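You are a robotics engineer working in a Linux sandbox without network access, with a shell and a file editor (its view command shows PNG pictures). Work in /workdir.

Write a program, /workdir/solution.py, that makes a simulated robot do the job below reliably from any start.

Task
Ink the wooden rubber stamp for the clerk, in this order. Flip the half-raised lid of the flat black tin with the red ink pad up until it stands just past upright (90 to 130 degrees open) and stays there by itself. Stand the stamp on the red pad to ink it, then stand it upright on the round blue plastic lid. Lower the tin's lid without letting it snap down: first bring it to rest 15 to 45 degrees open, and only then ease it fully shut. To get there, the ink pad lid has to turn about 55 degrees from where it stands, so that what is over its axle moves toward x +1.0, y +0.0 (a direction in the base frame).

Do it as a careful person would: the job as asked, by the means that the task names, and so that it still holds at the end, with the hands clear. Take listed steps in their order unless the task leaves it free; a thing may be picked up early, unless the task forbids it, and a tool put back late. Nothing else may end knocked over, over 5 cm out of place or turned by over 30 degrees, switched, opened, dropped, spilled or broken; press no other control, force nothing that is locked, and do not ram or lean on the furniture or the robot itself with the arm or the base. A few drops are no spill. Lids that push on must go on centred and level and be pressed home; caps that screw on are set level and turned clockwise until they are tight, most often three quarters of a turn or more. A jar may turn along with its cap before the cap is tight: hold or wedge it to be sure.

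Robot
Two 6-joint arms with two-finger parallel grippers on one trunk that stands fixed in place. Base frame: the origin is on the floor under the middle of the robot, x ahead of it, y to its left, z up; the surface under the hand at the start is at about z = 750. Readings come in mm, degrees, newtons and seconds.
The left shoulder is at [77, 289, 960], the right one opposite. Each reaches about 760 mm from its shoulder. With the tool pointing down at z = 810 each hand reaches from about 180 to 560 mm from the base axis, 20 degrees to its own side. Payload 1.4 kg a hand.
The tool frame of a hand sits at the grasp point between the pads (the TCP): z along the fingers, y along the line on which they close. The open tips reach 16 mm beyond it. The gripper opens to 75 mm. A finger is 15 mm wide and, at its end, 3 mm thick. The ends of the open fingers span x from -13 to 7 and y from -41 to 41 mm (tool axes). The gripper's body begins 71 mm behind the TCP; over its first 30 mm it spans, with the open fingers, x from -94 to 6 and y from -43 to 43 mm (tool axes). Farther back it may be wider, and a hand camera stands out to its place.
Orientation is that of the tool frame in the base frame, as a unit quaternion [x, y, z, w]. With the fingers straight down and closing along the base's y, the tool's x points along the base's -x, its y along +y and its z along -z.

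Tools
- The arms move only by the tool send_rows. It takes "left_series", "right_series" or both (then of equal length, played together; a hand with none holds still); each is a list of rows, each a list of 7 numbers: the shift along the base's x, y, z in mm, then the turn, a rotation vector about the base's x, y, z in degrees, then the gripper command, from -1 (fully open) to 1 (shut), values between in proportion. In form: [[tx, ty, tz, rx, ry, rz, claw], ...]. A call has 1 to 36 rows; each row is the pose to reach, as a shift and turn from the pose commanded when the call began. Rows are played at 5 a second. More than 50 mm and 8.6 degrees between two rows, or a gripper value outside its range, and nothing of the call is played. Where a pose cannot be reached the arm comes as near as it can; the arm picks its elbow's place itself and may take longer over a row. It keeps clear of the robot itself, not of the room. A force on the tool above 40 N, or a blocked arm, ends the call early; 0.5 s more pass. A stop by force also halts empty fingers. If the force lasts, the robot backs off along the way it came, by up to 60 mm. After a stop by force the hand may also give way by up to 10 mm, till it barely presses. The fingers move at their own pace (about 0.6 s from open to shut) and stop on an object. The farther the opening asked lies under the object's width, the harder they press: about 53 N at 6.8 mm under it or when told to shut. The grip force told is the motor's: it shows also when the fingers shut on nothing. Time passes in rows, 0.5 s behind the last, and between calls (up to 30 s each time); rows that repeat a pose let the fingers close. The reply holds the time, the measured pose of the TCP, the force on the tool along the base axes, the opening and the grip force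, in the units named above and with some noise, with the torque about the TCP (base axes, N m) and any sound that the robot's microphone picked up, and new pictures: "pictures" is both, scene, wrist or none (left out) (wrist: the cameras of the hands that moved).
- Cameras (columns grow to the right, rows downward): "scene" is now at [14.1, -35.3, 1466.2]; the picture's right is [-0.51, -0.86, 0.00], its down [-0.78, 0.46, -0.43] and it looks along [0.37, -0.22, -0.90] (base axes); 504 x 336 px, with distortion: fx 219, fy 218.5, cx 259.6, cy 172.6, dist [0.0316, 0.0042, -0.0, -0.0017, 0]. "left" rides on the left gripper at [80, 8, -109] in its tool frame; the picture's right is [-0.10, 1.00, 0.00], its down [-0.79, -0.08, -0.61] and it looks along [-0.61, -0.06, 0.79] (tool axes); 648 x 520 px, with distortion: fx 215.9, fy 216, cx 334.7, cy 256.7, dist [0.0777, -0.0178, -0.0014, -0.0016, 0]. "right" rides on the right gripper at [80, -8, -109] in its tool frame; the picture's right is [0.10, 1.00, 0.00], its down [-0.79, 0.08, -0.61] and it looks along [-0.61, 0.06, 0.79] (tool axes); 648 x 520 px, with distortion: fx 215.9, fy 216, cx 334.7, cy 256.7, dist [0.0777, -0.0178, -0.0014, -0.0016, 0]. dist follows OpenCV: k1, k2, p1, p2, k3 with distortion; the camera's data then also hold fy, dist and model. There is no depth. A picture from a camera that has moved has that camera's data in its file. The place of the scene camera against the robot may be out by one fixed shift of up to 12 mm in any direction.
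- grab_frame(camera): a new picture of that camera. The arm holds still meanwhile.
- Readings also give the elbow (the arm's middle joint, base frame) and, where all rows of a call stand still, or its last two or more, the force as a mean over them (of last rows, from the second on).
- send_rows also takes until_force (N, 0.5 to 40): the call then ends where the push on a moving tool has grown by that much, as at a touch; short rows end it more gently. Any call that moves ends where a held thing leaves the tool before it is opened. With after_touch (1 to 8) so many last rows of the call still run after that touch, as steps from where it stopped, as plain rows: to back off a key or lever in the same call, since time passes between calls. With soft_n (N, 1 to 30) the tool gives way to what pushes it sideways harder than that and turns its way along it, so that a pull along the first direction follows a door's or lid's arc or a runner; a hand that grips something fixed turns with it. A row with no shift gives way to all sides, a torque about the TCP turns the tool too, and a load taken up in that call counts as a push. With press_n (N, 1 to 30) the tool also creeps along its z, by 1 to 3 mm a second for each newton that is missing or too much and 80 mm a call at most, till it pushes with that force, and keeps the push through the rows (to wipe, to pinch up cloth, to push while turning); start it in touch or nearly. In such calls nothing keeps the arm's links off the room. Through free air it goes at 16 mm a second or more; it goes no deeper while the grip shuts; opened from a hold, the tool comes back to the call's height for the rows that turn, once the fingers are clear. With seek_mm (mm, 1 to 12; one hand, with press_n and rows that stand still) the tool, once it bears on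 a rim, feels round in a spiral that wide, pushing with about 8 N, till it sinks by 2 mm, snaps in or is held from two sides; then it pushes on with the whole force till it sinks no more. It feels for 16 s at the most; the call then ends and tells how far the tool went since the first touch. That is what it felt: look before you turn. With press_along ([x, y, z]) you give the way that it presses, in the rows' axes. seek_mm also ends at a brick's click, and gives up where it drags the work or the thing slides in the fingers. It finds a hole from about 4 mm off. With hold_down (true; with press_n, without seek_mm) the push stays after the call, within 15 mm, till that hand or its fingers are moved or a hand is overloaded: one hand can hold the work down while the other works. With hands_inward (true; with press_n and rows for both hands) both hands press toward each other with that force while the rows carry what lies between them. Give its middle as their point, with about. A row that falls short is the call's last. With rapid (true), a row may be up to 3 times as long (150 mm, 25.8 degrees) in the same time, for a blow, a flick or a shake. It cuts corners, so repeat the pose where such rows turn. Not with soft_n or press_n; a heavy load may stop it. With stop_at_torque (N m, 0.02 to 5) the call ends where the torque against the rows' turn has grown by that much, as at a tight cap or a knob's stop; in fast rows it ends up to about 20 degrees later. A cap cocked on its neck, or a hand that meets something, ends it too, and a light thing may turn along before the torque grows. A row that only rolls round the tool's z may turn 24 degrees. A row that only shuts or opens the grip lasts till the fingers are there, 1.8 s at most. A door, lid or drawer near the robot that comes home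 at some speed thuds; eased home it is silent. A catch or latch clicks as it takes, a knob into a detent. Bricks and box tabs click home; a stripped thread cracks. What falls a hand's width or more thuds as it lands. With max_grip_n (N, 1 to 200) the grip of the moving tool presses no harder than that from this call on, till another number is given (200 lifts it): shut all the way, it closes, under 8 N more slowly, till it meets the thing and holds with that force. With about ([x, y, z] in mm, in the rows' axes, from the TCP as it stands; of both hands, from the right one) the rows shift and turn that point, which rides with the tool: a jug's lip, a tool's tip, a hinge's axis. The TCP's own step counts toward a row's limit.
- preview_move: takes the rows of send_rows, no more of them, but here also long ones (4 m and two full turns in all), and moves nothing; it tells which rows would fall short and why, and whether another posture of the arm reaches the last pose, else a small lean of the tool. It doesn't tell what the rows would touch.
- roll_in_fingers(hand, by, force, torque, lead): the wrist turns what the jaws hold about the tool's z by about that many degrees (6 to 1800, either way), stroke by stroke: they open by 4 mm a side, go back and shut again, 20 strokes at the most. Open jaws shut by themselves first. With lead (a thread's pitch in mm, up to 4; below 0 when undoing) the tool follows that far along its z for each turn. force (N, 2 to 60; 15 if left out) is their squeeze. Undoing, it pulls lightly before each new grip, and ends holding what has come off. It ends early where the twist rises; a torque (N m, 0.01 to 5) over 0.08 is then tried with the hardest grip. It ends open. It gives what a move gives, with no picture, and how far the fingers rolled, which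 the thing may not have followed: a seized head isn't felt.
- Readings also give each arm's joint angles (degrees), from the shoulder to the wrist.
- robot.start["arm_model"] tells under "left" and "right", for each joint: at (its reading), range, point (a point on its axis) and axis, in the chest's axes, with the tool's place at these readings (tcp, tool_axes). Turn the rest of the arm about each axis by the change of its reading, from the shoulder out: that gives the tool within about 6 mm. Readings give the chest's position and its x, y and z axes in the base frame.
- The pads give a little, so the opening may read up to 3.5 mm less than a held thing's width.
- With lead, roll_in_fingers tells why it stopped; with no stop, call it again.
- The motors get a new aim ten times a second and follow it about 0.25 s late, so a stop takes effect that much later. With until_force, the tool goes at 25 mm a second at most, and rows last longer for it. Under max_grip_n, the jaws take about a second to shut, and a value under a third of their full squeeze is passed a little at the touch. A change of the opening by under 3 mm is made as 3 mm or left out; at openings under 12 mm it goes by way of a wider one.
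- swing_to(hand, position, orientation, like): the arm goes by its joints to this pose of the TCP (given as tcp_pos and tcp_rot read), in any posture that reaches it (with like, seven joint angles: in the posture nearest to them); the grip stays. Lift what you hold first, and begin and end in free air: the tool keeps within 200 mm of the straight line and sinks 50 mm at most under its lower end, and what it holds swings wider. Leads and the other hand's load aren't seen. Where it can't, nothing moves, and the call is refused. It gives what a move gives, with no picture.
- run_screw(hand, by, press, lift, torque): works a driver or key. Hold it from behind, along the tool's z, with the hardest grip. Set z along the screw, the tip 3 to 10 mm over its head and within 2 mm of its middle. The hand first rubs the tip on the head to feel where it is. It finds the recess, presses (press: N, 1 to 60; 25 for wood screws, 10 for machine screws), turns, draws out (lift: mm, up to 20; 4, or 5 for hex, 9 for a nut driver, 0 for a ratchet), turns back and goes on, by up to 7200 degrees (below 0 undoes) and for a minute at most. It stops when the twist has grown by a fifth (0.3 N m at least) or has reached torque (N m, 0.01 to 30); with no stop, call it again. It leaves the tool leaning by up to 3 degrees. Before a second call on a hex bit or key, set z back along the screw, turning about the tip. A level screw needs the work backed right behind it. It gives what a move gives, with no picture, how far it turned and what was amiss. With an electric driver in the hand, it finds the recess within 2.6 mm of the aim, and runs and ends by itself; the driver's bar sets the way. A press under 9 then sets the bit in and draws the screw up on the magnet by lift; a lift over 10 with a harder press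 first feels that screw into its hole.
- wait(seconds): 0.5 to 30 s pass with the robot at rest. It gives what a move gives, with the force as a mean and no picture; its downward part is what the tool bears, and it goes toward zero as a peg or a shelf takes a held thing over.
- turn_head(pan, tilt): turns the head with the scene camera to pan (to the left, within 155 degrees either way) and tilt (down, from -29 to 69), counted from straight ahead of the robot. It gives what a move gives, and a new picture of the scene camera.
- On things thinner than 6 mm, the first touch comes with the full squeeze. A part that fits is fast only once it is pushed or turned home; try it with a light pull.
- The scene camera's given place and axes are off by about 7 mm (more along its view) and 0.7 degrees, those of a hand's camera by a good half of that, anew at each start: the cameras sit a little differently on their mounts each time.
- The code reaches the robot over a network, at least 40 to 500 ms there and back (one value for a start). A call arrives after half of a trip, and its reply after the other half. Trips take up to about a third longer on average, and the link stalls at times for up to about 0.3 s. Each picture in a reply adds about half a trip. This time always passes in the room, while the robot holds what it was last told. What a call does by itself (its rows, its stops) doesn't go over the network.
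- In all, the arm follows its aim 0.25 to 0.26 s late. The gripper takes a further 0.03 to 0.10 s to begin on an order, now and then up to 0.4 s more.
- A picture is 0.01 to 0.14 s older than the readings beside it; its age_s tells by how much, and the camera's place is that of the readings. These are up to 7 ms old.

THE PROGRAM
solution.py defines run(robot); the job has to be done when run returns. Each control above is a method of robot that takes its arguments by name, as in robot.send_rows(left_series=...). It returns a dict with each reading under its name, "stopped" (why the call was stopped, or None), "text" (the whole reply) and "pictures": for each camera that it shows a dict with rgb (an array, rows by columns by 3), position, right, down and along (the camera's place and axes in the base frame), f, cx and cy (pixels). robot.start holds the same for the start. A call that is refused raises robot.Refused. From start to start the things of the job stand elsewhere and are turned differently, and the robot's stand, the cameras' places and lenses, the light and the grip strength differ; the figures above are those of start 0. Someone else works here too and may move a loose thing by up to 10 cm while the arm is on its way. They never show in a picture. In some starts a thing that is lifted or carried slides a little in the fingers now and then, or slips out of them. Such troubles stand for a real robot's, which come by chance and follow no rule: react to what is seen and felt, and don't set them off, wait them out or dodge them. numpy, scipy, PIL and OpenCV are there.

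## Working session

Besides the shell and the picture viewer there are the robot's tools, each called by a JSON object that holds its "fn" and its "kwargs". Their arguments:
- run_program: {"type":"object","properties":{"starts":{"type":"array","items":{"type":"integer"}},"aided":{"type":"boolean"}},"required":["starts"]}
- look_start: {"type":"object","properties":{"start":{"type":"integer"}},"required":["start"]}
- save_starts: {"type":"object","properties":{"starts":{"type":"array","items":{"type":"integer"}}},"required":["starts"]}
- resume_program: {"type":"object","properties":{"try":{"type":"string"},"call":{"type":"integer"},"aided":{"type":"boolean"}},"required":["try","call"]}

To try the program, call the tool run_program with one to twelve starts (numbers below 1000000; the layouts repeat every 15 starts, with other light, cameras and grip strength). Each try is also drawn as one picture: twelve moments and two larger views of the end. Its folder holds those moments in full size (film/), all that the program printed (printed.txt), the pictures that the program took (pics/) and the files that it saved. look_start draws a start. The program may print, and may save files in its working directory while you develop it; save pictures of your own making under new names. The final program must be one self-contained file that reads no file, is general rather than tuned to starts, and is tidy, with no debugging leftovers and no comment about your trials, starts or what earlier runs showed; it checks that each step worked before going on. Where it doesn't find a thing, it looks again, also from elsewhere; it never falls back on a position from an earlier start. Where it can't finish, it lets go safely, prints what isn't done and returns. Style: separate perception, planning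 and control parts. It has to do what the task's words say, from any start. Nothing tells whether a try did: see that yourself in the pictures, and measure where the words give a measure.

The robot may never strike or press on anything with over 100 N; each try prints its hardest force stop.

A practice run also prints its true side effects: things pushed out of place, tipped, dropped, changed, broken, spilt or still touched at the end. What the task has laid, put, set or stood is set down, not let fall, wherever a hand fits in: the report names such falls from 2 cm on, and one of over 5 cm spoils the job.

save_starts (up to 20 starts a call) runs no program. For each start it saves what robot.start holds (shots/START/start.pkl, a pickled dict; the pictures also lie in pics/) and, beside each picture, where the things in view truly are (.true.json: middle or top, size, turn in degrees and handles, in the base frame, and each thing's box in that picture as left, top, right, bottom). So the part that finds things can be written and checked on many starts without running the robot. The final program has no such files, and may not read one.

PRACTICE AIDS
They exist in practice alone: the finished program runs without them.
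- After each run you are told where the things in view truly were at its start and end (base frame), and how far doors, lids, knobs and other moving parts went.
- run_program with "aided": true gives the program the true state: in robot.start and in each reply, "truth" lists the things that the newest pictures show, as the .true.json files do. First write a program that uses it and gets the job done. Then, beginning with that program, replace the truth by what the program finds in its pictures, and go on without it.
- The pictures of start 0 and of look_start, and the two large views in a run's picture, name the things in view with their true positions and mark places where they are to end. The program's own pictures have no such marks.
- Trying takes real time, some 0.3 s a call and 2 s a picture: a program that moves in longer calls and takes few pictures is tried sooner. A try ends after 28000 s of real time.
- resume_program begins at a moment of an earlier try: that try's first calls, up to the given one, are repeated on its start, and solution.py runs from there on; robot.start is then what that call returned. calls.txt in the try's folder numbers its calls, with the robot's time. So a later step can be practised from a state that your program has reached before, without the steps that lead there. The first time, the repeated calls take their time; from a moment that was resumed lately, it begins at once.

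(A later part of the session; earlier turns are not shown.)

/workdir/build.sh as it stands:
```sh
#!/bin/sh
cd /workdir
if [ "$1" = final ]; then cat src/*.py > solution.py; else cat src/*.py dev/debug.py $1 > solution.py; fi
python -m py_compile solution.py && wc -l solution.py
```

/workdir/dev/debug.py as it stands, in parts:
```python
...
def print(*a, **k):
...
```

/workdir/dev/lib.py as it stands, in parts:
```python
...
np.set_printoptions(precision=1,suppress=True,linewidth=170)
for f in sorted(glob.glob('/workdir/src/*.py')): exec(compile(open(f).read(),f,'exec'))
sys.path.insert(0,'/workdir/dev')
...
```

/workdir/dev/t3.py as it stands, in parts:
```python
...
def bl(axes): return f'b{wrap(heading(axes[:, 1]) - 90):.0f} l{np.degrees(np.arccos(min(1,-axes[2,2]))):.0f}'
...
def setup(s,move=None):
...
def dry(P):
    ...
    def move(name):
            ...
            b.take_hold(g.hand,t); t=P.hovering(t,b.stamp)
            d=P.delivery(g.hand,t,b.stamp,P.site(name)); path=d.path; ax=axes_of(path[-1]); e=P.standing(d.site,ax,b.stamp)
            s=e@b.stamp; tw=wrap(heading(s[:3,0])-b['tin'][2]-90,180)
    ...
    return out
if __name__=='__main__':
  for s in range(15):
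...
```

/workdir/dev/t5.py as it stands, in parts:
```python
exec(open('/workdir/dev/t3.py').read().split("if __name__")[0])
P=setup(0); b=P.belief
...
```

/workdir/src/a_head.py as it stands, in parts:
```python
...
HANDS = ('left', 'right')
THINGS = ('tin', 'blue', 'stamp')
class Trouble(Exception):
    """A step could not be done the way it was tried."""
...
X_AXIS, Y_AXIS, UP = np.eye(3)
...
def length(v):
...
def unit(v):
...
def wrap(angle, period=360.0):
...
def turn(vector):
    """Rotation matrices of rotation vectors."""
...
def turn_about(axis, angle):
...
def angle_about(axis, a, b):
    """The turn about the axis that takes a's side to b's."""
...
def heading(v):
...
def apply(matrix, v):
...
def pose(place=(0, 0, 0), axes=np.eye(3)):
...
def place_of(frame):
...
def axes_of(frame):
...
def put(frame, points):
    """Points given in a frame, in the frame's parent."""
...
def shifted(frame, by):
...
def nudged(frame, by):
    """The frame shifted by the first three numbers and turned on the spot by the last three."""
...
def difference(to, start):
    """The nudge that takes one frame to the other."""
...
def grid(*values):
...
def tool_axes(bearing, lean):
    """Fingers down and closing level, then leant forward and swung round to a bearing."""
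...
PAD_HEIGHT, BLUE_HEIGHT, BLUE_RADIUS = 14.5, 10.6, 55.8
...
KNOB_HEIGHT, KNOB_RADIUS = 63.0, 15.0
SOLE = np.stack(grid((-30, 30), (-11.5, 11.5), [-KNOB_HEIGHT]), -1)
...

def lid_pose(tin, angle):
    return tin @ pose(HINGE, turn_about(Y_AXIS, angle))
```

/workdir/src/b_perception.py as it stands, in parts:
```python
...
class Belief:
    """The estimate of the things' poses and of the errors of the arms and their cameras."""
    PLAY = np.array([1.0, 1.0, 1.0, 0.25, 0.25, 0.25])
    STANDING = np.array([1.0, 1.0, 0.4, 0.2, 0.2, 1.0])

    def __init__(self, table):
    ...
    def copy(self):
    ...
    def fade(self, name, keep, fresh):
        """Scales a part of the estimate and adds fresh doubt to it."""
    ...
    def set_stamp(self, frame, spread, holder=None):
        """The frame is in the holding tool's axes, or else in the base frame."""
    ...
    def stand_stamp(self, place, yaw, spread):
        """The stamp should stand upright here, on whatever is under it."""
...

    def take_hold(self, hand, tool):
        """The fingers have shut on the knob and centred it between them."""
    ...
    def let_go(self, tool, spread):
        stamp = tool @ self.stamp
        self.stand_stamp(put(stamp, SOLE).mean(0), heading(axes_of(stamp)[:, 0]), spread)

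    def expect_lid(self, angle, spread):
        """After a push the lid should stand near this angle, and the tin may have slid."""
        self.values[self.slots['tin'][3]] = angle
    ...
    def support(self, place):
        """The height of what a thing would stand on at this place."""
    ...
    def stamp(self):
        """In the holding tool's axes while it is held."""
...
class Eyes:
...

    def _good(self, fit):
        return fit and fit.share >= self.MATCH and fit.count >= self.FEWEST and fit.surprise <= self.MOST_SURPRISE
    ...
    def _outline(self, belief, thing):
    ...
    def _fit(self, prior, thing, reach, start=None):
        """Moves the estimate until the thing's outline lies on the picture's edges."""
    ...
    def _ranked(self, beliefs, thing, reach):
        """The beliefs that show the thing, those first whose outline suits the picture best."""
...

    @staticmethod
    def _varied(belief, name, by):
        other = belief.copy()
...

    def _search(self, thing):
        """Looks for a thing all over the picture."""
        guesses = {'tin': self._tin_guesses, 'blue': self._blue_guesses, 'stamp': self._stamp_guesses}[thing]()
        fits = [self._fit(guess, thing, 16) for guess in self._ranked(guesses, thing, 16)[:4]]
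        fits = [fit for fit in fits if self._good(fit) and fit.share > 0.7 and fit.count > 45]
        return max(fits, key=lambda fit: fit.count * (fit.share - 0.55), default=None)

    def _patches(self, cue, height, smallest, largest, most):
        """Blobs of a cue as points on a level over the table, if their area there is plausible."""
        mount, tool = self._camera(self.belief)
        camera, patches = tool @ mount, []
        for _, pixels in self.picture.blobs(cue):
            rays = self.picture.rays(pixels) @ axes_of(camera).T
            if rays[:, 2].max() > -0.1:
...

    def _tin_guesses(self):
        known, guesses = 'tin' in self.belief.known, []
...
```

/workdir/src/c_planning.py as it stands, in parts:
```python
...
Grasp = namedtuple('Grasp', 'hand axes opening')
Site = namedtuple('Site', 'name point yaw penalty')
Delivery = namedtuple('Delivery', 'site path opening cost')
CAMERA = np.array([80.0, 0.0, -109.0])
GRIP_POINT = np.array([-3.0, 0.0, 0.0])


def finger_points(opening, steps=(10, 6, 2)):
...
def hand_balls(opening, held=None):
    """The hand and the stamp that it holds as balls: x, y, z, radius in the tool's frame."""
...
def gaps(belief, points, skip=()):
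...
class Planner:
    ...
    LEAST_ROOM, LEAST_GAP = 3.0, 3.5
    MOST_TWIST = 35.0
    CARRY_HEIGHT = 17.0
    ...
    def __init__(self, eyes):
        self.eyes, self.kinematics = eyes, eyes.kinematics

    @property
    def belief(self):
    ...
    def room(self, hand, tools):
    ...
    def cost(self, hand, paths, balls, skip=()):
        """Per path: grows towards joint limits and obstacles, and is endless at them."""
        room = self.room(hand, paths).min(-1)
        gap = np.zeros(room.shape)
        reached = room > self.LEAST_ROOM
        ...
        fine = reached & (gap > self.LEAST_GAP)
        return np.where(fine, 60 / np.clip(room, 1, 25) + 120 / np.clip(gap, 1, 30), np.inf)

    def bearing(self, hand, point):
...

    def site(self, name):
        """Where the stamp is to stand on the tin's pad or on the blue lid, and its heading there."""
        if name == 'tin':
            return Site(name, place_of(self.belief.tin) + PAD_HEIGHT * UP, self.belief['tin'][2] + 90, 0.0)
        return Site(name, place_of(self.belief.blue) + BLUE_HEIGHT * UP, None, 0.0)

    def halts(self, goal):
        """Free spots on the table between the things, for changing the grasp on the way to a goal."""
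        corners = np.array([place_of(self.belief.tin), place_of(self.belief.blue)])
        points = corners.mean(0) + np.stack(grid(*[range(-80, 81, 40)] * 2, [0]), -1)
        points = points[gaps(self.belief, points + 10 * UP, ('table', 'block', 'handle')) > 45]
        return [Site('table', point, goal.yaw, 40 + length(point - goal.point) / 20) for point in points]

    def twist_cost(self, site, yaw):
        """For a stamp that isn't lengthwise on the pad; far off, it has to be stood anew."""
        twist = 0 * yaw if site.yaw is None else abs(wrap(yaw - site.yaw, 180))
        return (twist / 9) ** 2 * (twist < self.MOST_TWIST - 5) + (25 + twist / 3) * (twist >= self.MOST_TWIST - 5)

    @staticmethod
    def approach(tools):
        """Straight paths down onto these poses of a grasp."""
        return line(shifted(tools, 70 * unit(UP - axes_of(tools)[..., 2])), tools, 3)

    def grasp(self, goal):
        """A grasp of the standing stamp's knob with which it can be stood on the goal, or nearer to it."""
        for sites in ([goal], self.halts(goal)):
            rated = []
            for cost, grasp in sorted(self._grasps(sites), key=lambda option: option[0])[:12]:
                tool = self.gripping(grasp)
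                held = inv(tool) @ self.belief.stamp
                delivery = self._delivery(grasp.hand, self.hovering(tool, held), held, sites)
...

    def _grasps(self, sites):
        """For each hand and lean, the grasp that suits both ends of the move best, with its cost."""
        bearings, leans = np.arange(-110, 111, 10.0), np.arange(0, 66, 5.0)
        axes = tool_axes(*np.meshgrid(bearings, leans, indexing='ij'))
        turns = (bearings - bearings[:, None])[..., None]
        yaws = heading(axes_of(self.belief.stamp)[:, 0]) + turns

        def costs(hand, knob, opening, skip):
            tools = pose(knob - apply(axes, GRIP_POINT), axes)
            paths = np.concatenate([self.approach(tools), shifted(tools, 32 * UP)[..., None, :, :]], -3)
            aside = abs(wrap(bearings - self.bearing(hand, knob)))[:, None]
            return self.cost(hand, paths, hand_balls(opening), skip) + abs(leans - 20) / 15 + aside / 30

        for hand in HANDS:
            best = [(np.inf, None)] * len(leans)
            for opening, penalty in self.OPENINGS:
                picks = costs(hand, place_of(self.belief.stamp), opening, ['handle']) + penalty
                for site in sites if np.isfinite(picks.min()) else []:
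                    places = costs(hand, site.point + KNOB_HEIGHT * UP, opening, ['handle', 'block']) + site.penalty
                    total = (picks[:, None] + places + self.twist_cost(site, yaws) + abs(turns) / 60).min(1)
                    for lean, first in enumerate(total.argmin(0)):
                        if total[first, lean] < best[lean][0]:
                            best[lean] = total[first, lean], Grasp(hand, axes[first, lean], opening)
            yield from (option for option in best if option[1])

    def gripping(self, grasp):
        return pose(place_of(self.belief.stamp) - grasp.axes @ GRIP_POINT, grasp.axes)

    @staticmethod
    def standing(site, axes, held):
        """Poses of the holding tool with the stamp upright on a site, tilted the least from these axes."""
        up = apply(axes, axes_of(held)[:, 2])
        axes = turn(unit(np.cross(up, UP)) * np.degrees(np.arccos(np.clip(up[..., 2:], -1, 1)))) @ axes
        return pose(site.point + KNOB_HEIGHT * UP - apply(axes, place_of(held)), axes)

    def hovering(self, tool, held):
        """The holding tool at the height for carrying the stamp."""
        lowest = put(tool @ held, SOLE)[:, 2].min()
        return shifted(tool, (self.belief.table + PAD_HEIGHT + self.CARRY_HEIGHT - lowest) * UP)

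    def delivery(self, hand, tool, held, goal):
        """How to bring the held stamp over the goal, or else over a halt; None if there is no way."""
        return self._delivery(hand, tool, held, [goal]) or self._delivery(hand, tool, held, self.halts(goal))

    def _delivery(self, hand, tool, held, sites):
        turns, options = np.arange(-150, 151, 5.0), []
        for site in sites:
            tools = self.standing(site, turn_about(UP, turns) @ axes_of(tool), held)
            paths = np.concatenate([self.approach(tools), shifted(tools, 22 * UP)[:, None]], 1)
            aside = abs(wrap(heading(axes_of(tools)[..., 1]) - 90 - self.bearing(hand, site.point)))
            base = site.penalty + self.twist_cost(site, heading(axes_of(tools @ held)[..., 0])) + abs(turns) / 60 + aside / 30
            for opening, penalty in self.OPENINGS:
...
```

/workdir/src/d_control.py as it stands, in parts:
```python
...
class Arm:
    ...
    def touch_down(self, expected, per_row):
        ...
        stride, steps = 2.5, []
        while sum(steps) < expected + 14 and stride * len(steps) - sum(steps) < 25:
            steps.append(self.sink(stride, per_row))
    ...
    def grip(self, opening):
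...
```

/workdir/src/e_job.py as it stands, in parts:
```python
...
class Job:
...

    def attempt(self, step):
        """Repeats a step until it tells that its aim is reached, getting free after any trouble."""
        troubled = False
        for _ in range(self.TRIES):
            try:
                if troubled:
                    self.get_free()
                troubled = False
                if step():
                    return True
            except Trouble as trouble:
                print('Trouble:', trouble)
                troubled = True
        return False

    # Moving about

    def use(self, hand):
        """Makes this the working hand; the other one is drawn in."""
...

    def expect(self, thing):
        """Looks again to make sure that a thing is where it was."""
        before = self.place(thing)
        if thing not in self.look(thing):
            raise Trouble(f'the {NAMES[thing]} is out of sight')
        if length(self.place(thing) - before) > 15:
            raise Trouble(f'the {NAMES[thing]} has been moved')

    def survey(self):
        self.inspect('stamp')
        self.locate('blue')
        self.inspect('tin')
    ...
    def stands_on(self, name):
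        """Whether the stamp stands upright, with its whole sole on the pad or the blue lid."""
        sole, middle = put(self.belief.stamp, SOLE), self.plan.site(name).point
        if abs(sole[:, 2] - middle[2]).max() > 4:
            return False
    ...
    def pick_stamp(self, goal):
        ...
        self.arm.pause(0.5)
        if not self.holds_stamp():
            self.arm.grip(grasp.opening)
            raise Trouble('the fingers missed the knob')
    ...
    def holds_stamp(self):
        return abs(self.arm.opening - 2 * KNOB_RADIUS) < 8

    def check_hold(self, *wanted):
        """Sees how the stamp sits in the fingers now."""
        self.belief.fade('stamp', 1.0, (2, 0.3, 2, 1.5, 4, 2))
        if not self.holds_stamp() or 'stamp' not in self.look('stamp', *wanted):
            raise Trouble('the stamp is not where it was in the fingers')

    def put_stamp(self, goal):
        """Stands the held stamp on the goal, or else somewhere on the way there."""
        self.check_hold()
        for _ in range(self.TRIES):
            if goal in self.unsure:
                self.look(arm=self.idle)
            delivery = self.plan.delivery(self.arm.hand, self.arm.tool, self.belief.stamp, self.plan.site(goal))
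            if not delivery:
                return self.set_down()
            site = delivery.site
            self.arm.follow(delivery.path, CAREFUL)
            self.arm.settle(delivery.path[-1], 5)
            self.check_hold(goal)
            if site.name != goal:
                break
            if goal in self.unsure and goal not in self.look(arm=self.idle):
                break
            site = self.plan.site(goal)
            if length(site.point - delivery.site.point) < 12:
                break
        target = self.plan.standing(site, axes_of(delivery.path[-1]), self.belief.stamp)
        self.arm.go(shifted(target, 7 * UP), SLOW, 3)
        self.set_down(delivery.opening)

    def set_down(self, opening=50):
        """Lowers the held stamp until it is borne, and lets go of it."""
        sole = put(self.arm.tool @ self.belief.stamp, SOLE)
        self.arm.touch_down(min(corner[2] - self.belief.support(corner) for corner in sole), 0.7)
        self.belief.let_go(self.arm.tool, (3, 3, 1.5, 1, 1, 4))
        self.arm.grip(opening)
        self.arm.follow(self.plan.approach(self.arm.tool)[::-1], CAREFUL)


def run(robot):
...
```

```bash
cd /workdir && cp -r src /tmp/src_016 && cat > dev/sub.py <<'E'
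def sub(f,a,b):
    s=open(f).read(); assert s.count(a)==1,(f,a,s.count(a)); open(f,'w').write(s.replace(a,b))
def between(f,a,z,b):
    s=open(f).read(); assert s.count(a)==1,(f,a,s.count(a)); i=s.index(a); j=s.index(z,i) if z else len(s); open(f,'w').write(s[:i]+b+s[j:])
A,B,C,D,E=['/workdir/src/'+n+'.py' for n in 'a_head b_perception c_planning d_control e_job'.split()]
E
python - <<'EOF'
exec(open('dev/sub.py').read())
# ---------------- perception
between(B,'    def _search(self, thing):','    def _patches(','''    def _search(self, thing):
        """Looks for a thing all over the picture, in its likelier poses first."""
        rounds = {'tin': self._tin_guesses, 'blue': self._blue_guesses, 'stamp': self._stamp_guesses}[thing]()
        fits, best = [], None
        for guesses in rounds:
            fits += [self._fit(guess, thing, 16) for guess in self._ranked(guesses, thing, 16)[:4]]
            fits = [fit for fit in fits if self._good(fit) and fit.share > 0.7 and fit.count > 45]
            best = max(fits, key=lambda fit: fit.count * (fit.share - 0.55), default=None)
            if best and best.share > 0.85:
                break
        return best

''')
between(B,'    def _tin_guesses(self):',None,'''    def _supposing(self, change, *arguments):
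        """A copy of the belief with a change made to it."""
        belief = self.belief.copy()
        change(belief, *arguments)
        return belief

    def _tin_guesses(self):
        """At red patches; a low lid hides the pad, so with that also round the place where it was."""
        known, by_pad, nearby = 'tin' in self.belief.known, [], []
        for points in self._patches('red', PAD_HEIGHT, 300, 8000, 3):
            middle, (a, b), angle = cv2.minAreaRect(points.astype(np.float32))
            by_pad += [(*middle, wrap(angle + (90 if a > b else 0), 180)), (*middle, 0.0)]
        if known:
            nearby = list(self.belief['tin'][:3] + np.stack(grid(*[range(-90, 91, 30)] * 2, [0]), -1))
        for angles in ([self.belief.lid_angle], (0, 30, 55, 80, 105, 130)) if known else [(40, 55, 70)]:
            yield [self._supposing(Belief.reset, 'tin', (*place, angle), (40, 40, 15, 12))
                   for angle in angles for place in by_pad + (nearby if angle < 40 else [])]

    def _blue_guesses(self):
        yield [self._supposing(Belief.reset, 'blue', place, 40)
               for points in self._patches('blue', BLUE_HEIGHT, 800, 13000, 3)
               for place in (cv2.minEnclosingCircle(points.astype(np.float32))[0], points.mean(0))]

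    def _stamp_guesses(self):
        """Swung between the fingers; or at wooden patches, standing, else tilted or fallen over."""
        belief, yaws = self.belief, range(0, 360, 30)
        if belief.holder:
            yield [self._supposing(Belief.set_stamp, nudged(belief.stamp, np.r_[0, 0, 0, swing * Y_AXIS]),
                                   (5, 1, 5, 6, 10, 10), belief.holder) for swing in range(-45, 46, 15)]
            return
        places = [points.mean(0) for points in self._patches('yellow', 35, 350, 3500, 5)]
        yield [self._supposing(Belief.stand_stamp, place, yaw, (40, 40, 1, 0.3, 0.3, 25))
               for place in places for yaw in yaws]
        if 'stamp' in belief.known:
            loose = (40, 40, 5, 8, 8, 25)
            yield [self._supposing(Belief.stand_stamp, place, yaw, loose) for place in places for yaw in yaws]
            yield [self._supposing(Belief.lay_stamp, points.mean(0), yaw, side, loose)
                   for points in self._patches('yellow', KNOB_RADIUS, 350, 4500, 5)
                   for yaw in yaws for side in (1, -1)]
''')
sub(B,'''    def take_hold(self''','''    def lay_stamp(self, place, yaw, side, spread):
        """The stamp should lie on one of its long sides here."""
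        axes = turn(yaw * UP) @ turn(side * 88 * X_AXIS)
        self.set_stamp(pose((*place, self.support(place) + KNOB_RADIUS) + 35 * axes[:, 2], axes), spread)

    def take_hold(self''')
sub(B,'''    def _good(self, fit):''','''    def in_view(self, thing):
        """Whether the last picture had to show a thing plainly, were it where it is believed to be."""
        outline = self._outline(self.belief, thing)
        return outline is not None and len(outline.pixels) > 3 * self.FEWEST

    def _good(self, fit):''')
sub(B,"    STANDING = np.array([1.0, 1.0, 0.4, 0.2, 0.2, 1.0])\n","")
# ---------------- planning
sub(C,'''        self.eyes, self.kinematics = eyes, eyes.kinematics
''','''        self.eyes, self.kinematics = eyes, eyes.kinematics
        self.shunned = {hand: [] for hand in HANDS}
''')
sub(C,'''        """Per path: grows towards joint limits and obstacles, and is endless at them."""''','''        """Per path: grows towards joint limits and obstacles, and is endless at them.

        Paths by poses at which trouble came cost more, so that a step is tried in another way."""''')
sub(C,'''        return np.where(fine, 60 / np.clip(room, 1, 25) + 120 / np.clip(gap, 1, 30), np.inf)
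''','''        cost = np.where(fine, 60 / np.clip(room, 1, 25) + 120 / np.clip(gap, 1, 30), np.inf)
        for tool in self.shunned[hand]:
            miss = difference(paths, tool)
            cost += 15 * ((length(miss[..., :3]) < 50) & (length(miss[..., 3:]) < 15)).any(-1)
        return cost
''')
between(C,'    def _grasps(self, sites):','    @staticmethod\n    def standing','''    def _grasps(self, sites):
        """For each hand and lean, the grasp that suits both ends of the move best, with its cost.

        A stamp that isn't upright is taken across its handle, and righted by changing the lean."""
        along, _, up = axes_of(self.belief.stamp).T
        bearings, leans = np.arange(-130, 131, 10.0), np.arange(0 if up[2] > 0.9 else -65, 66, 5.0)
        axes = tool_axes(*np.meshgrid(bearings, leans, indexing='ij'))
        turns = (bearings - bearings[:, None])[..., None]
        closing = axes[:, 0, :, 1]
        righted = np.arange(len(leans)) - np.rint(angle_about(closing, up, UP) / 5).astype(int)[:, None]
        possible = (righted >= 0) & (righted < len(leans)) & (abs(closing @ up) < 0.35)[:, None]
        righted, askew = righted * possible, np.where(possible, 20 * abs(closing @ up)[:, None], np.inf)

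        def costs(hand, knob, opening, skip):
            tools = self.around(knob, axes)
            paths = np.concatenate([self.approach(tools), shifted(tools, 32 * UP)[..., None, :, :]], -3)
            aside = abs(wrap(bearings - self.bearing(hand, knob)))[:, None]
            hidden = self.gap(tools, SIGHT, ('table', 'block', 'handle')) < 0
            return self.cost(hand, paths, hand_balls(opening), skip) + abs(leans - 20) / 15 + aside / 30 + 6 * hidden

        for hand in HANDS:
            best = [(np.inf, None)] * len(leans)
            for opening, penalty in self.OPENINGS:
                picks = costs(hand, place_of(self.belief.stamp), opening, ['handle']) + penalty + askew
                for site in sites if np.isfinite(picks.min()) else []:
                    places = costs(hand, site.point + KNOB_HEIGHT * UP, opening, ['handle', 'block']) + site.penalty
                    moves = places[:, righted].swapaxes(0, 1) + self.twist_cost(site, heading(along) + turns)
                    total = picks + (moves + abs(turns) / 60).min(1)
                    for lean, first in enumerate(total.argmin(0)):
                        if total[first, lean] < best[lean][0]:
                            best[lean] = total[first, lean], Grasp(hand, axes[first, lean], opening)
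            yield from (option for option in best if option[1])

    def around(self, knob, axes):
        """Poses with the fingers round the knob, and off the table if that lies on it."""
        return pose(np.maximum(knob, (-np.inf, -np.inf, self.belief.table + 23)) - apply(axes, GRIP_POINT), axes)

    def gripping(self, grasp):
        return self.around(place_of(self.belief.stamp), grasp.axes)

''')
sub(C,'''GRIP_POINT = np.array([-3.0, 0.0, 0.0])
''','''GRIP_POINT = np.array([-3.0, 0.0, 0.0])
SIGHT = np.c_[np.linspace(GRIP_POINT, CAMERA, 14)[2:], np.full(12, 5.0)]
''')
# ---------------- control
sub(D,"sum(steps) < expected + 14 and","sum(steps) < expected + 22 and")
# ---------------- job
between(E,'    def attempt(self, step):','    # Moving about','''    def attempt(self, step):
        """Repeats a step until it tells that its aim is reached, getting free after any trouble."""
        troubles, stuck = 0, False
        for _ in range(self.TRIES):
            try:
                if stuck:
                    self.get_free()
                stuck = False
                if step():
                    return True
            except Trouble as trouble:
                print('Trouble:', trouble)
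                troubles, stuck = troubles + 1, True
                if troubles > 1:
                    self.plan.shunned[self.arm.hand].append(self.arm.tool)
        return False

''')
between(E,'    def expect(self, thing):','    def survey(','''    def expect(self, thing):
        """Looks again to make sure that a thing is where it was; with the other hand if it is hidden."""
        before = self.place(thing)
        if thing not in self.look(thing):
            if self.eyes.in_view(thing):
                raise Trouble(f'the {NAMES[thing]} is not to be seen where it was')
            self.look(arm=self.idle)
        if length(self.place(thing) - before) > 15:
            raise Trouble(f'the {NAMES[thing]} has been moved')

''')
sub(E,"        if not self.holds_stamp():\n            self.arm.grip(grasp.opening)","        if abs(self.arm.opening - 2 * KNOB_RADIUS) > 8:\n            self.arm.grip(grasp.opening)")
sub(E,"return abs(self.arm.opening - 2 * KNOB_RADIUS) < 8","return self.arm.opening > 8")
between(E,'    def check_hold(','    def set_down(','''    def check_hold(self, *wanted):
        """Sees how the stamp sits in the fingers now."""
        if not self.holds_stamp():
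            raise Trouble('the stamp has slipped out of the fingers')
        self.belief.fade('stamp', 1.0, (2, 0.3, 2, 1.5, 4, 2))
        self.look('stamp', *wanted)

    def put_stamp(self, goal):
        """Stands the held stamp on the goal, or else somewhere on the way there."""
        self.check_hold()
        for _ in range(self.TRIES):
            delivery = self.plan.delivery(self.arm.hand, self.arm.tool, self.belief.stamp, self.plan.site(goal))
            if not delivery:
                break
            if self.deliver(delivery):
                return self.set_down(delivery.opening)
        return self.set_down()

    def deliver(self, delivery):
        """Brings the stamp to just over its site. Gives up if the site moves or the stamp slides."""
        site, end = delivery.site, delivery.path[-1]
        self.arm.follow(delivery.path, CAREFUL)
        self.arm.settle(end, 5)
        if site.name in THINGS:
            self.check_hold(site.name)
            if site.name in self.unsure:
                self.look(arm=self.idle)
            site = self.plan.site(site.name)
        target = self.plan.standing(site, axes_of(end), self.belief.stamp)
        if length(site.point - delivery.site.point) > 12 or length(difference(target, end)[3:]) > 10:
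            return False
        self.arm.go(shifted(target, 7 * UP), SLOW, 3)
        self.check_hold()
        if length(difference(self.plan.standing(site, axes_of(target), self.belief.stamp), target)) < 7:
            return True
        self.arm.go(self.plan.hovering(self.arm.tool, self.belief.stamp), SLOW, 4)
        return False

''')
EOF
cat > dev/t6.py <<'EOF'
exec(open('/workdir/dev/t3.py').read().split("if __name__")[0])
from multiprocessing import Pool
def one(k):
    rng=np.random.default_rng(k); P=setup([0,1,2,3,4,5,6,7,8,9,10,12,13][k%13])
    if P is None: return None
    b=P.belief; b.values[b.slots['tin'][3]]=105; b.picked_at=(place_of(b.stamp),)
    goal=['tin','blue'][k%2]
    for _ in range(200):
        a,z=(place_of(b.tin),place_of(b.blue)) if goal=='blue' else (b.picked_at[0],place_of(b.tin))
        p=(a+(z-a)*rng.random())[:2]+rng.normal(0,25,2); yaw=rng.uniform(-180,180)
        b.lay_stamp(p,yaw,1,1)
        pts=put(b.stamp,np.array([(0,0,15),(0,0,-20),(-32,0,-63),(32,0,-63),(-32,0,-44),(32,0,-44),(15,0,0),(-15,0,0)])); pts[:,2]=758
        if gaps(b,pts,('table','block','handle','clutter')).min()>3 and b.support(p)==750: break
    t0=time.time(); out=f'{k} {goal} at {place_of(b.stamp)} block->{heading(-b.stamp[:3,2]):.0f} '
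    try:
        g=P.grasp(P.site(goal)); t=P.gripping(g); b.take_hold(g.hand,t); t=P.hovering(t,b.stamp)
        d=P.delivery(g.hand,t,b.stamp,P.site(goal))
        out+=f'{g.hand} {bl(g.axes)} -> {d.site.name} {bl(axes_of(d.path[-1]))} r{P.room(g.hand,d.path).min():.0f}'
    except Trouble as e: out+='TROUBLE'
    return out+f' {time.time()-t0:.0f}s'
if __name__=='__main__':
    with Pool(4) as p:
        for o in p.imap(one,range(int(sys.argv[1]))): print(o,flush=True)
EOF
nproc; OMP_NUM_THREADS=1 OPENBLAS_NUM_THREADS=1 timeout 550 python dev/t6.py 32
```

```text
2
0 tin at [458.  -30.1 766.2] block->-89 TROUBLE 2s
1 blue at [397.2   6.8 766.2] block->104 TROUBLE 2s
2 tin at [566.3  42.7 766.2] block->-57 left b-40 l30 -> tin b-136 l59 r22 5s
3 blue at [455.3 -76.1 766.2] block->96 TROUBLE 2s
4 tin at [530.  -47.8 766.2] block->-27 right b-30 l45 -> tin b-82 l43 r8 5s
5 blue at [450.4  88.2 766.2] block->-68 left b-70 l30 -> blue b72 l58 r19 5s
6 tin at [543.2 -54.5 766.2] block->45 right b30 l40 -> tin b164 l50 r8 9s
7 blue at [404.7 -14.2 766.2] block->-55 right b130 l30 -> blue b-0 l58 r26 5s
8 tin at [489.2 -30.  766.2] block->-166 TROUBLE 2s
9 blue at [383.   21.1 766.2] block->56 right b70 l40 -> blue b152 l49 r15 3s
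10 tin at [455.4 -45.9 766.2] block->32 right b20 l40 -> tin b166 l49 r11 13s
11 blue at [432.5 -39.6 766.2] block->-28 left b-30 l45 -> blue b62 l43 r15 5s
12 tin at [569.5 117.6 766.2] block->-25 TROUBLE 1s
13 blue at [385.  -31.  766.2] block->-110 left b-110 l35 -> blue b-170 l53 r14 5s
14 tin at [524.   35.9 766.2] block->93 right b-80 l35 -> tin b3 l53 r12 4s
15 blue at [388.   29.1 766.2] block->34 left b50 l40 -> blue b70 l50 r15 5s
16 tin at [406.5 -27.6 766.2] block->18 left b20 l40 -> tin b-132 l48 r16 6s
17 blue at [447.8 -36.8 766.2] block->-31 right b130 l40 -> blue b9 l51 r25 6s
18 tin at [673.4  88.7 766.2] block->175 TROUBLE 1s
19 blue at [424.7  22.5 766.2] block->-55 left b-70 l45 -> blue b54 l45 r28 6s
20 tin at [597.9 -80.  766.2] block->98 right b-100 l35 -> tin b2 l55 r4 4s
21 blue at [394.4  26.2 766.2] block->-90 left b-90 l30 -> blue b60 l58 r20 5s
22 tin at [622.   11.6 766.2] block->171 TROUBLE 1s
23 blue at [398.1 -35.5 766.2] block->146 TROUBLE 2s
24 tin at [ 542.9 -115.2  766.2] block->92 TROUBLE 1s
25 blue at [451.1  74.  766.2] block->-23 TROUBLE 2s
26 tin at [481.1 -64.8 766.2] block->33 right b20 l40 -> tin b163 l49 r13 7s
27 blue at [316.5  66.7 766.2] block->-8 left b-10 l45 -> blue b57 l43 r31 5s
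28 tin at [669.1  20.6 766.2] block->-108 TROUBLE 1s
29 blue at [342.4 -19.2 766.2] block->8 TROUBLE 2s
30 tin at [ 638.  -194.5  766.2] block->123 TROUBLE 1s
31 blue at [497.9  13.1 766.2] block->128 TROUBLE 1s
```

```bash
cd /workdir && python - <<'EOF'
exec(open('dev/sub.py').read())
sub(C,"Site = namedtuple('Site', 'name point yaw penalty')","Site = namedtuple('Site', 'name point yaw penalty upright', defaults=(0.0, True))")
between(C,'    def site(self, name):','    @staticmethod\n    def approach','''    def site(self, name):
        """Where the knob is when the stamp stands on the tin's pad or on the blue lid, and its heading."""
        if name == 'tin':
            return Site(name, place_of(self.belief.tin) + (PAD_HEIGHT + KNOB_HEIGHT) * UP, self.belief['tin'][2] + 90)
        return Site(name, place_of(self.belief.blue) + (BLUE_HEIGHT + KNOB_HEIGHT) * UP, None)

    def choices(self, goal, fallen):
        """Lists of sites, the best first: the goal, then free spots on the table to change the grasp at,
        then spots to lay a fallen stamp on with its handle towards the robot."""
        yield [goal]
        corners = np.array([place_of(self.belief.tin), place_of(self.belief.blue)])
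        points = corners.mean(0) + np.stack(grid(*[range(-120, 121, 40)] * 2, [0]), -1)

        def free(spots, radius):
            return gaps(self.belief, spots + 10 * UP, ('table', 'block', 'handle')) > radius

        yield [Site('table', point + KNOB_HEIGHT * UP, goal.yaw, 40 + length(point - goal.point) / 20)
               for point in points[free(points, 45) & (abs(points - corners.mean(0)) < 100).all(1)]]
        if fallen:
            yield [Site('table', point + (KNOB_RADIUS + 1) * UP, 180, abs(point[0] - 420) / 10, False)
                   for point in points[free(points, 40) & free(points + 50 * X_AXIS, 45)]]

    def twist_cost(self, site, axes):
        """For a stamp with these axes that doesn't head as it should; far off, it has to be set down anew."""
        if site.yaw is None:
            return np.zeros(axes.shape[:-2])
        twist = abs(wrap(heading(axes[..., 0]) - site.yaw, 180) if site.upright else wrap(heading(axes[..., 2]) - site.yaw))
        return np.where(twist < self.MOST_TWIST, (twist / 9) ** 2, 25 + twist / 3)

''')
sub(C,"MOST_TWIST = 35.0","MOST_TWIST = 30.0")
sub(C,"for sites in ([goal], self.halts(goal)):","for sites in self.choices(goal, is_fallen(self.belief.stamp)):")
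between(C,'    def _grasps(self, sites):','    def around(','''    def _grasps(self, sites):
        """For each hand and lean, the grasp that suits both ends of the move best, with its cost.

        A stamp that isn't upright is taken across its handle, and righted by changing the lean."""
        stamp = self.belief.stamp
        bearings, leans = np.arange(-130, 131, 10.0), np.arange(-65 if is_fallen(stamp) else 0, 66, 5.0)
        axes = tool_axes(*np.meshgrid(bearings, leans, indexing='ij'))
        turns, closing = (bearings - bearings[:, None])[..., None], axes[:, 0, :, 1]
        turned, askew = turn_about(UP, turns) @ axes_of(stamp), abs(closing @ axes_of(stamp)[:, 2])[:, None]
        tilts = np.rint(angle_about(closing, axes_of(stamp)[:, 2], UP) / 5).astype(int)[:, None]

        def costs(hand, knob, opening, skip):
            tools = self.around(knob, axes)
            paths = np.concatenate([self.approach(tools), shifted(tools, 32 * UP)[..., None, :, :]], -3)
            aside = abs(wrap(bearings - self.bearing(hand, knob)))[:, None]
            hidden = self.gap(tools, SIGHT, ('table', 'block', 'handle')) < 0
            return self.cost(hand, paths, hand_balls(opening), skip) + abs(leans - 20) / 15 + aside / 30 + 6 * hidden

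        for hand in HANDS:
            best = [(np.inf, None)] * len(leans)
            for opening, penalty in self.OPENINGS:
                picks = costs(hand, place_of(stamp), opening, ['handle']) + np.where(askew < 0.35, 20 * askew, np.inf)
                for site in sites if np.isfinite(picks.min()) else []:
                    places = costs(hand, site.point, opening, ['handle', 'block']) + site.penalty + penalty
                    places = np.pad(places, ((0, 0), (36, 36)), constant_values=np.inf)
                    places = places[:, np.arange(len(leans)) + 36 - site.upright * tilts].swapaxes(0, 1)
                    total = picks + (places + self.twist_cost(site, turned) + abs(turns) / 60).min(1)
                    for lean, first in enumerate(total.argmin(0)):
                        if total[first, lean] < best[lean][0]:
                            best[lean] = total[first, lean], Grasp(hand, axes[first, lean], opening)
            yield from (option for option in best if option[1])

''')
between(C,'    @staticmethod\n    def standing','    def hovering(','''    @staticmethod
    def placing(site, axes, held):
        """Poses of the holding tool with the stamp on a site, tilted the least from these axes."""
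        if site.upright:
            up = apply(axes, axes_of(held)[:, 2])
            axes = turn(unit(np.cross(up, UP)) * np.degrees(np.arccos(np.clip(up[..., 2:], -1, 1)))) @ axes
        return pose(site.point - apply(axes, place_of(held)), axes)

''')
between(C,'''        """How to bring the held stamp over the goal''','    def _delivery(','''        """How to bring the held stamp over the goal, or else over another site; None if there is no way."""
        options = (self._delivery(hand, tool, held, sites) for sites in self.choices(goal, is_fallen(tool @ held)))
        return next(filter(None, options), None)

''')
sub(C,"tools = self.standing(site","tools = self.placing(site")
sub(C,"self.twist_cost(site, heading(axes_of(tools @ held)[..., 0]))","self.twist_cost(site, axes_of(tools @ held))")
s=open(E).read().replace('self.plan.standing(','self.plan.placing('); open(E,'w').write(s)
sub(E,"self.plan.site(name).point\n","self.plan.site(name).point - KNOB_HEIGHT * UP\n")
sub(A,'''def lid_pose(tin, angle):''','''def is_fallen(stamp):
    return axes_of(stamp)[2, 2] < 0.85


def lid_pose(tin, angle):''')
sub(B,'''        stamp = tool @ self.stamp
        self.stand_stamp(put(stamp, SOLE).mean(0), heading(axes_of(stamp)[:, 0]), spread)''','''        stamp = tool @ self.stamp
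        if is_fallen(stamp):
            self.set_stamp(stamp, spread)
        else:
            self.stand_stamp(put(stamp, SOLE).mean(0), heading(axes_of(stamp)[:, 0]), spread)''')
sub('dev/t3.py','P.standing(','P.placing(')
between('dev/t6.py','    try:','    except','''    try:
      for _ in range(4):
        g=P.grasp(P.site(goal)); t=P.gripping(g); b.take_hold(g.hand,t); t=P.hovering(t,b.stamp)
        d=P.delivery(g.hand,t,b.stamp,P.site(goal)); e=P.placing(d.site,axes_of(d.path[-1]),b.stamp); b.let_go(e,1)
        out+=f'| {g.hand[0]} {bl(g.axes)} -> {d.site.name} {bl(axes_of(d.path[-1]))} r{P.room(g.hand,d.path).min():.0f} '
        if d.site.upright: break
        out+=f'{place_of(b.stamp)[:2]} {heading(-b.stamp[:3,2]):.0f} '
''')
sub('dev/t6.py','Pool(4)','Pool(2)')
EOF
OMP_NUM_THREADS=1 OPENBLAS_NUM_THREADS=1 timeout 570 python dev/t6.py 32 | cut -c1-200
```

```text
0 tin at [458.  -30.1 766.2] block->-89 | r b-80 l5 -> table b10 l5 r10 [425. -90.] 1 | l b0 l45 -> tin b-149 l43 r22  14s
1 blue at [397.2   6.8 766.2] block->104 TROUBLE 1s
2 tin at [566.3  42.7 766.2] block->-57 | l b-40 l30 -> tin b-136 l59 r22  2s
3 blue at [455.3 -76.1 766.2] block->96 | r b90 l0 -> table b-5 l0 r22 [425. -40.] 1 | l b0 l45 -> blue b56 l43 r25  15s
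4 tin at [530.  -47.8 766.2] block->-27 | r b-30 l45 -> tin b-82 l43 r8  2s
5 blue at [450.4  88.2 766.2] block->-68 | l b-70 l30 -> blue b72 l58 r19  3s
6 tin at [543.2 -54.5 766.2] block->45 | r b30 l40 -> tin b164 l50 r8  4s
7 blue at [404.7 -14.2 766.2] block->-55 | r b130 l30 -> blue b-0 l58 r26  3s
8 tin at [489.2 -30.  766.2] block->-166 | r b10 l10 -> table b150 l10 r8 [425.   0.] -26 | l b-20 l45 -> tin b-151 l43 r13  16s
9 blue at [383.   21.1 766.2] block->56 | r b70 l40 -> blue b152 l49 r15  2s
10 tin at [455.4 -45.9 766.2] block->32 | r b20 l40 -> tin b166 l49 r11  6s
11 blue at [432.5 -39.6 766.2] block->-28 | l b-30 l45 -> blue b62 l43 r15  3s
12 tin at [569.5 117.6 766.2] block->-25 TROUBLE 6s
13 blue at [385.  -31.  766.2] block->-110 | l b-110 l35 -> blue b-170 l53 r14  3s
14 tin at [524.   35.9 766.2] block->93 | r b-80 l35 -> tin b3 l53 r12  2s
15 blue at [388.   29.1 766.2] block->34 | l b50 l40 -> blue b70 l50 r15  3s
16 tin at [406.5 -27.6 766.2] block->18 | l b20 l40 -> tin b-132 l48 r16  3s
17 blue at [447.8 -36.8 766.2] block->-31 | r b130 l40 -> blue b9 l51 r25  3s
18 tin at [673.4  88.7 766.2] block->175 | l b10 l45 -> table b-120 l45 r10 [365.  50.] 45 | l b-130 l40 -> tin b0 l48 r32  9s
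19 blue at [424.7  22.5 766.2] block->-55 | l b-70 l45 -> blue b54 l45 r28  3s
20 tin at [597.9 -80.  766.2] block->98 | r b-100 l35 -> tin b2 l55 r4  2s
21 blue at [394.4  26.2 766.2] block->-90 | l b-90 l30 -> blue b60 l58 r20  3s
22 tin at [622.   11.6 766.2] block->171 | l b-10 l45 -> table b-125 l45 r21 [315.  50.] 56 | l b-130 l40 -> tin b-4 l48 r31  14s
23 blue at [398.1 -35.5 766.2] block->146 TROUBLE 1s
24 tin at [ 542.9 -115.2  766.2] block->92 | r b80 l10 -> table b-10 l10 r13 [475. -90.] 2 | l b0 l45 -> tin b-148 l43 r17  11s
25 blue at [451.1  74.  766.2] block->-23 TROUBLE 1s
26 tin at [481.1 -64.8 766.2] block->33 | r b20 l40 -> tin b163 l49 r13  6s
27 blue at [316.5  66.7 766.2] block->-8 | l b-10 l45 -> blue b57 l43 r31  3s
28 tin at [669.1  20.6 766.2] block->-108 TROUBLE 1s
29 blue at [342.4 -19.2 766.2] block->8 TROUBLE 2s
30 tin at [ 638.  -194.5  766.2] block->123 | r b-50 l45 -> table b100 l45 r11 [365.  70.] -87 | l b-90 l5 -> table b-5 l5 r31 [365.  70.] -2 | r b-10 l45 -> tin b148 l44 r17  22s
31 blue at [497.9  13.1 766.2] block->128 TROUBLE 1s
```

```bash
cd /workdir && sed -i 's/askew < 0.35/askew < 0.55/' src/c_planning.py && cat > dev/t7.py <<'EOF'
exec(open('/workdir/dev/t3.py').read().split("if __name__")[0])
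from multiprocessing import Pool
def one(k):
    rng=np.random.default_rng(k); s=k%15; P=setup(s)
    if P is None: return f'{k} -'
    b=P.belief; thing=['tin','tin','stamp','blue'][(k//15)%4]; b0=b.copy()
    for _ in range(200):
        b.__dict__.update(b0.copy().__dict__)
        a=rng.uniform(0,6.28); d=rng.uniform(45,100)*np.array([np.cos(a),np.sin(a)]); yaw=rng.uniform(-20,20)
        if thing=='stamp': b.stand_stamp(place_of(b.stamp)[:2]+d,heading(b.stamp[:3,0])+yaw,1)
        elif thing=='tin': b.values[b.slots['tin'][:3]]+=(*d,yaw)
        else: b.values[b.slots['blue']]+=d
        st=put(b.stamp,np.stack(grid((-32,0,32),(-13,13),[-58]),-1)); tn=put(b.tin,np.stack(grid((-36,0,36,62),(-55,-27,0,27,55),[5]),-1))
        if min(gaps(b,st,('table','block','handle','clutter')).min(),gaps(b,tn,('table','tin','lid','clutter')).min())>10 and b.stamp[2,3]<815 and b.stamp[0,3]<720: break
    t0=time.time(); head=f'{k} L{s} {thing} tin{b["tin"][:3]} blue{b["blue"]} st{place_of(b.stamp)[:2]} {heading(b.stamp[:3,0]):.0f}'
    out=dry(P)
    return head+' '+' | '.join(out) if 'TROUBLE' in out[-1] else f'ok{len(out)}'
if __name__=='__main__':
    with Pool(2) as p:
        for o in p.imap(one,range(int(sys.argv[1]),int(sys.argv[2]))): print(o,end=' ' if len(o)<9 else '\n',flush=True)
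EOF
export OMP_NUM_THREADS=1 OPENBLAS_NUM_THREADS=1; timeout 200 python dev/t3.py | cut -c1-230; timeout 370 python dev/t7.py 0 120
```

```text
0 [420.  50.] [ 574. -168.] -83 lid105 l b0 l45 r48 g45 | tin r b20 l25 o56 r28 g26 -> b15 l25 tw2 r26 g29 z0 | blue r b30 l20 o56 r29 g26 -> b30 l20 tw2 r28 g28 z0 | lid30 l b0 l15 r14 g51 | lid0 l b0 l30 r42 g22 6.1s
1 [420. 150.] [516. -66.] 51 lid105 l b0 l45 r31 g45 | tin l b-40 l35 o56 r25 g26 -> b-5 l35 tw-4 r24 g27 z0 | blue l b-20 l20 o56 r48 g26 -> b-50 l20 tw-34 r37 g47 z0 | lid30 l b0 l15 r27 g51 | lid0 l b0 l30 r48 g22 5.5s
2 [470. 150.] [644. -21.] 98 lid105 l b0 l45 r41 g45 | tin r b30 l50 o56 r24 g26 -> b20 l50 tw-2 r23 g28 z0 | blue l b-20 l20 o56 r41 g26 -> b-45 l20 tw-27 r31 g28 z0 | lid30 l b0 l20 r20 g50 | lid0 l b0 l30 r44 g22 4.9s
3 [420. 100.] [460. -16.] 158 lid105 l b0 l45 r39 g45 | tin l b-10 l20 o56 r27 g28 -> b-75 l20 tw3 r25 g29 z0 | blue l b-20 l20 o56 r45 g26 -> b-55 l20 tw-32 r30 g27 z0 | lid30 l b0 l15 r22 g51 | lid0 l b0 l30 r47 g22 5.5s
4 [520.  50.] [ 625. -200.] -24 lid105 l b0 l45 r35 g45 | tin r b-30 l45 o56 r29 g30 -> b80 l45 tw-4 r26 g27 z0 | blue r b30 l35 o56 r26 g26 -> b20 l35 tw-14 r25 g27 z0 | lid30 l b-10 l40 r20 g42 | lid0 l b0 l30 r28 g22 5.0s
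5 [520. 150.] [611.  83.] 110 lid105 l b0 l45 r43 g45 | tin l b-10 l35 o56 r23 g7 -> b-20 l35 tw10 r15 g17 z0 | blue l b-20 l20 o56 r33 g26 -> b-40 l20 tw-10 r22 g23 z0 | lid30 l b0 l30 r18 g50 | lid0 l b0 l30 r37 g22 5.5s
6 [470. 100.] [586. -43.] -138 lid105 l b0 l45 r47 g45 | tin r b10 l35 o56 r24 g28 -> b55 l35 tw-3 r22 g27 z0 | blue l b-20 l25 o56 r41 g26 -> b-50 l25 tw-33 r28 g27 z0 | lid30 l b0 l20 r13 g50 | lid0 l b0 l30 r41 g22 5.1s
7 [470.  50.] [ 599. -131.] 155 lid105 l b0 l45 r42 g45 | tin r b-20 l35 o56 r24 g30 -> b90 l35 tw-5 r23 g26 z0 | blue r b30 l25 o56 r25 g26 -> b25 l25 tw-10 r24 g26 z0 | lid30 l b-10 l25 r14 g47 | lid0 l b0 l30 r36 g22 5.0s
8 [420. 100.] [522. -55.] 35 lid105 l b0 l45 r39 g45 | tin l b-40 l35 o56 r26 g26 -> b15 l35 tw-0 r24 g29 z0 | blue l b-20 l20 o56 r45 g26 -> b-55 l20 tw-35 r30 g29 z0 | lid30 l b0 l15 r22 g51 | lid0 l b0 l30 r47 g22 5.2s
9 [470. 150.] [562.  66.] -101 lid105 l b0 l45 r41 g45 | tin l b-30 l25 o56 r22 g22 -> b-20 l25 tw-1 r20 g18 z0 | blue l b-20 l20 o56 r41 g26 -> b-45 l20 tw-26 r31 g28 z0 | lid30 l b0 l20 r20 g50 | lid0 l b0 l30 r44 g22 5.1s
10 [420. 100.] [553. -89.] -113 lid105 l b0 l45 r39 g45 | tin r b20 l25 o56 r27 g26 -> b40 l25 tw-3 r24 g27 z0 | blue l b-20 l20 o56 r45 g26 -> b-55 l20 tw-38 r30 g48 z0 | lid30 l b0 l15 r22 g51 | lid0 l b0 l30 r47 g22 5.2s
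11 [520.  50.] [643. -62.] -43 lid105 l b0 l45 r35 g45 | tin r b30 l50 o56 r28 g26 -> b-15 l50 tw2 r23 g28 z0 | blue r b30 l35 o56 r26 g26 -> b20 l35 tw-8 r25 g28 z0 | lid30 l b-10 l40 r20 g42 | lid0 l b0 l30 r28 g22 4.7s
12 [470.  50.] [ 564. -101.] -119 lid105 l b0 l45 r42 g45 | tin r b10 l25 o56 r25 g26 -> b40 l25 tw1 r23 g29 z0 | blue r b30 l25 o56 r25 g26 -> b25 l25 tw-4 r24 g28 z0 | lid30 l b-10 l25 r14 g47 | lid0 l b0 l30 r36 g22 5.0s
13 [470. 150.] [610.  62.] -160 lid105 l b0 l45 r41 g45 | tin l b0 l35 o56 r18 g27 -> b60 l35 tw-10 r13 g30 z0 | blue l b-20 l20 o56 r41 g26 -> b-45 l20 tw-35 r31 g44 z0 | lid30 l b0 l20 r20 g50 | lid0 l b0 l30 r44 g22 5.0s
14 [520. 150.] [673.   4.] -83 lid105 l b0 l45 r43 g45 | tin r b30 l55 o56 r18 g24 -> b25 l55 tw2 r17 g29 z0 | blue l b-20 l20 o56 r33 g26 -> b-40 l20 tw-18 r22 g28 z0 | lid30 l b0 l30 r18 g50 | lid0 l b0 l30 r37 g22 4.6s
ok5 ok5 ok5 ok5 ok5 ok5 ok5 ok5 ok5 ok5 ok5 ok5 ok5 ok5 ok5 ok5 ok5 ok5 ok5 ok5 ok5 ok5 ok5 ok5 ok5 ok5 ok5 ok5 ok5 ok5 ok5 ok5 ok5 ok5 ok5 ok5 ok5 ok5 ok5 ok5 ok5 ok5 ok5 ok5 ok5 ok5 ok5 ok5 ok5 ok5 ok5 ok5 ok5 ok5 ok5 ok5 ok5 ok5 ok5 ok5 ok5 ok5 ok5 ok5 ok5 ok5 ok5 ok5 ok5 ok5 ok5 ok5 ok5 ok5 ok5 ok5 ok5 ok5 ok5 ok5 ok5 ok5 ok5 ok5 ok5 ok5 ok5 ok5 ok5 ok5 ok5 ok5 ok5 ok5 ok5 ok5 ok5 ok5 ok5 ok5 ok5 ok5 ok5 ok5 ok5 ok5 ok5 ok5 ok5 ok5 ok5 ok5 ok5 ok5 ok5 ok5 ok5 ok5 ok5 ok5 
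```

```bash
cd /workdir && cat > dev/sab.py <<'EOF'

_deliver = Job.deliver; _DONE = []
def _faulty(self, delivery):
    rng = np.random.default_rng(int(abs(sum(_SPY[0].start['left_ft_force'])) * 100 + sum(_SPY[0].start['right_tcp_pos']) * 10))
    kind, goal, share = rng.choice(_KINDS), rng.choice(['tin', 'blue']), rng.uniform(0.15, 0.8)
    if _DONE or delivery.site.name != goal: return _deliver(self, delivery)
    _DONE.append(1); path = delivery.path; far = np.r_[0, np.cumsum(length(np.diff(place_of(path), axis=0)))]
    self.arm.follow(path[:np.searchsorted(far, share * far[-1]) + 1], CAREFUL)
    if kind == 'topple':
        t = self.arm.tool; ax = axes_of(t @ self.belief.stamp)[:, 0]
        opts = np.array([nudged(t, np.r_[0, 0, 0, s * ax]) for s in (42, -42)])
        self.arm.follow([opts[np.argmin(self.plan.cost(self.arm.hand, opts[:, None], hand_balls(30)))]], CAREFUL)
    self.arm.grip(45); self.arm.pause(0.5); self.arm.follow([shifted(self.arm.tool, 15 * UP)], CAREFUL); self.arm.grip(0)
    raise Trouble(f'INJECTED {kind} on the way to {goal} at {share:.2f}')
Job.deliver = _faulty
EOF
echo "_KINDS=['topple']" > /tmp/k.py; ./build.sh "/tmp/k.py dev/sab.py"
```

```text
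1665 solution.py
```

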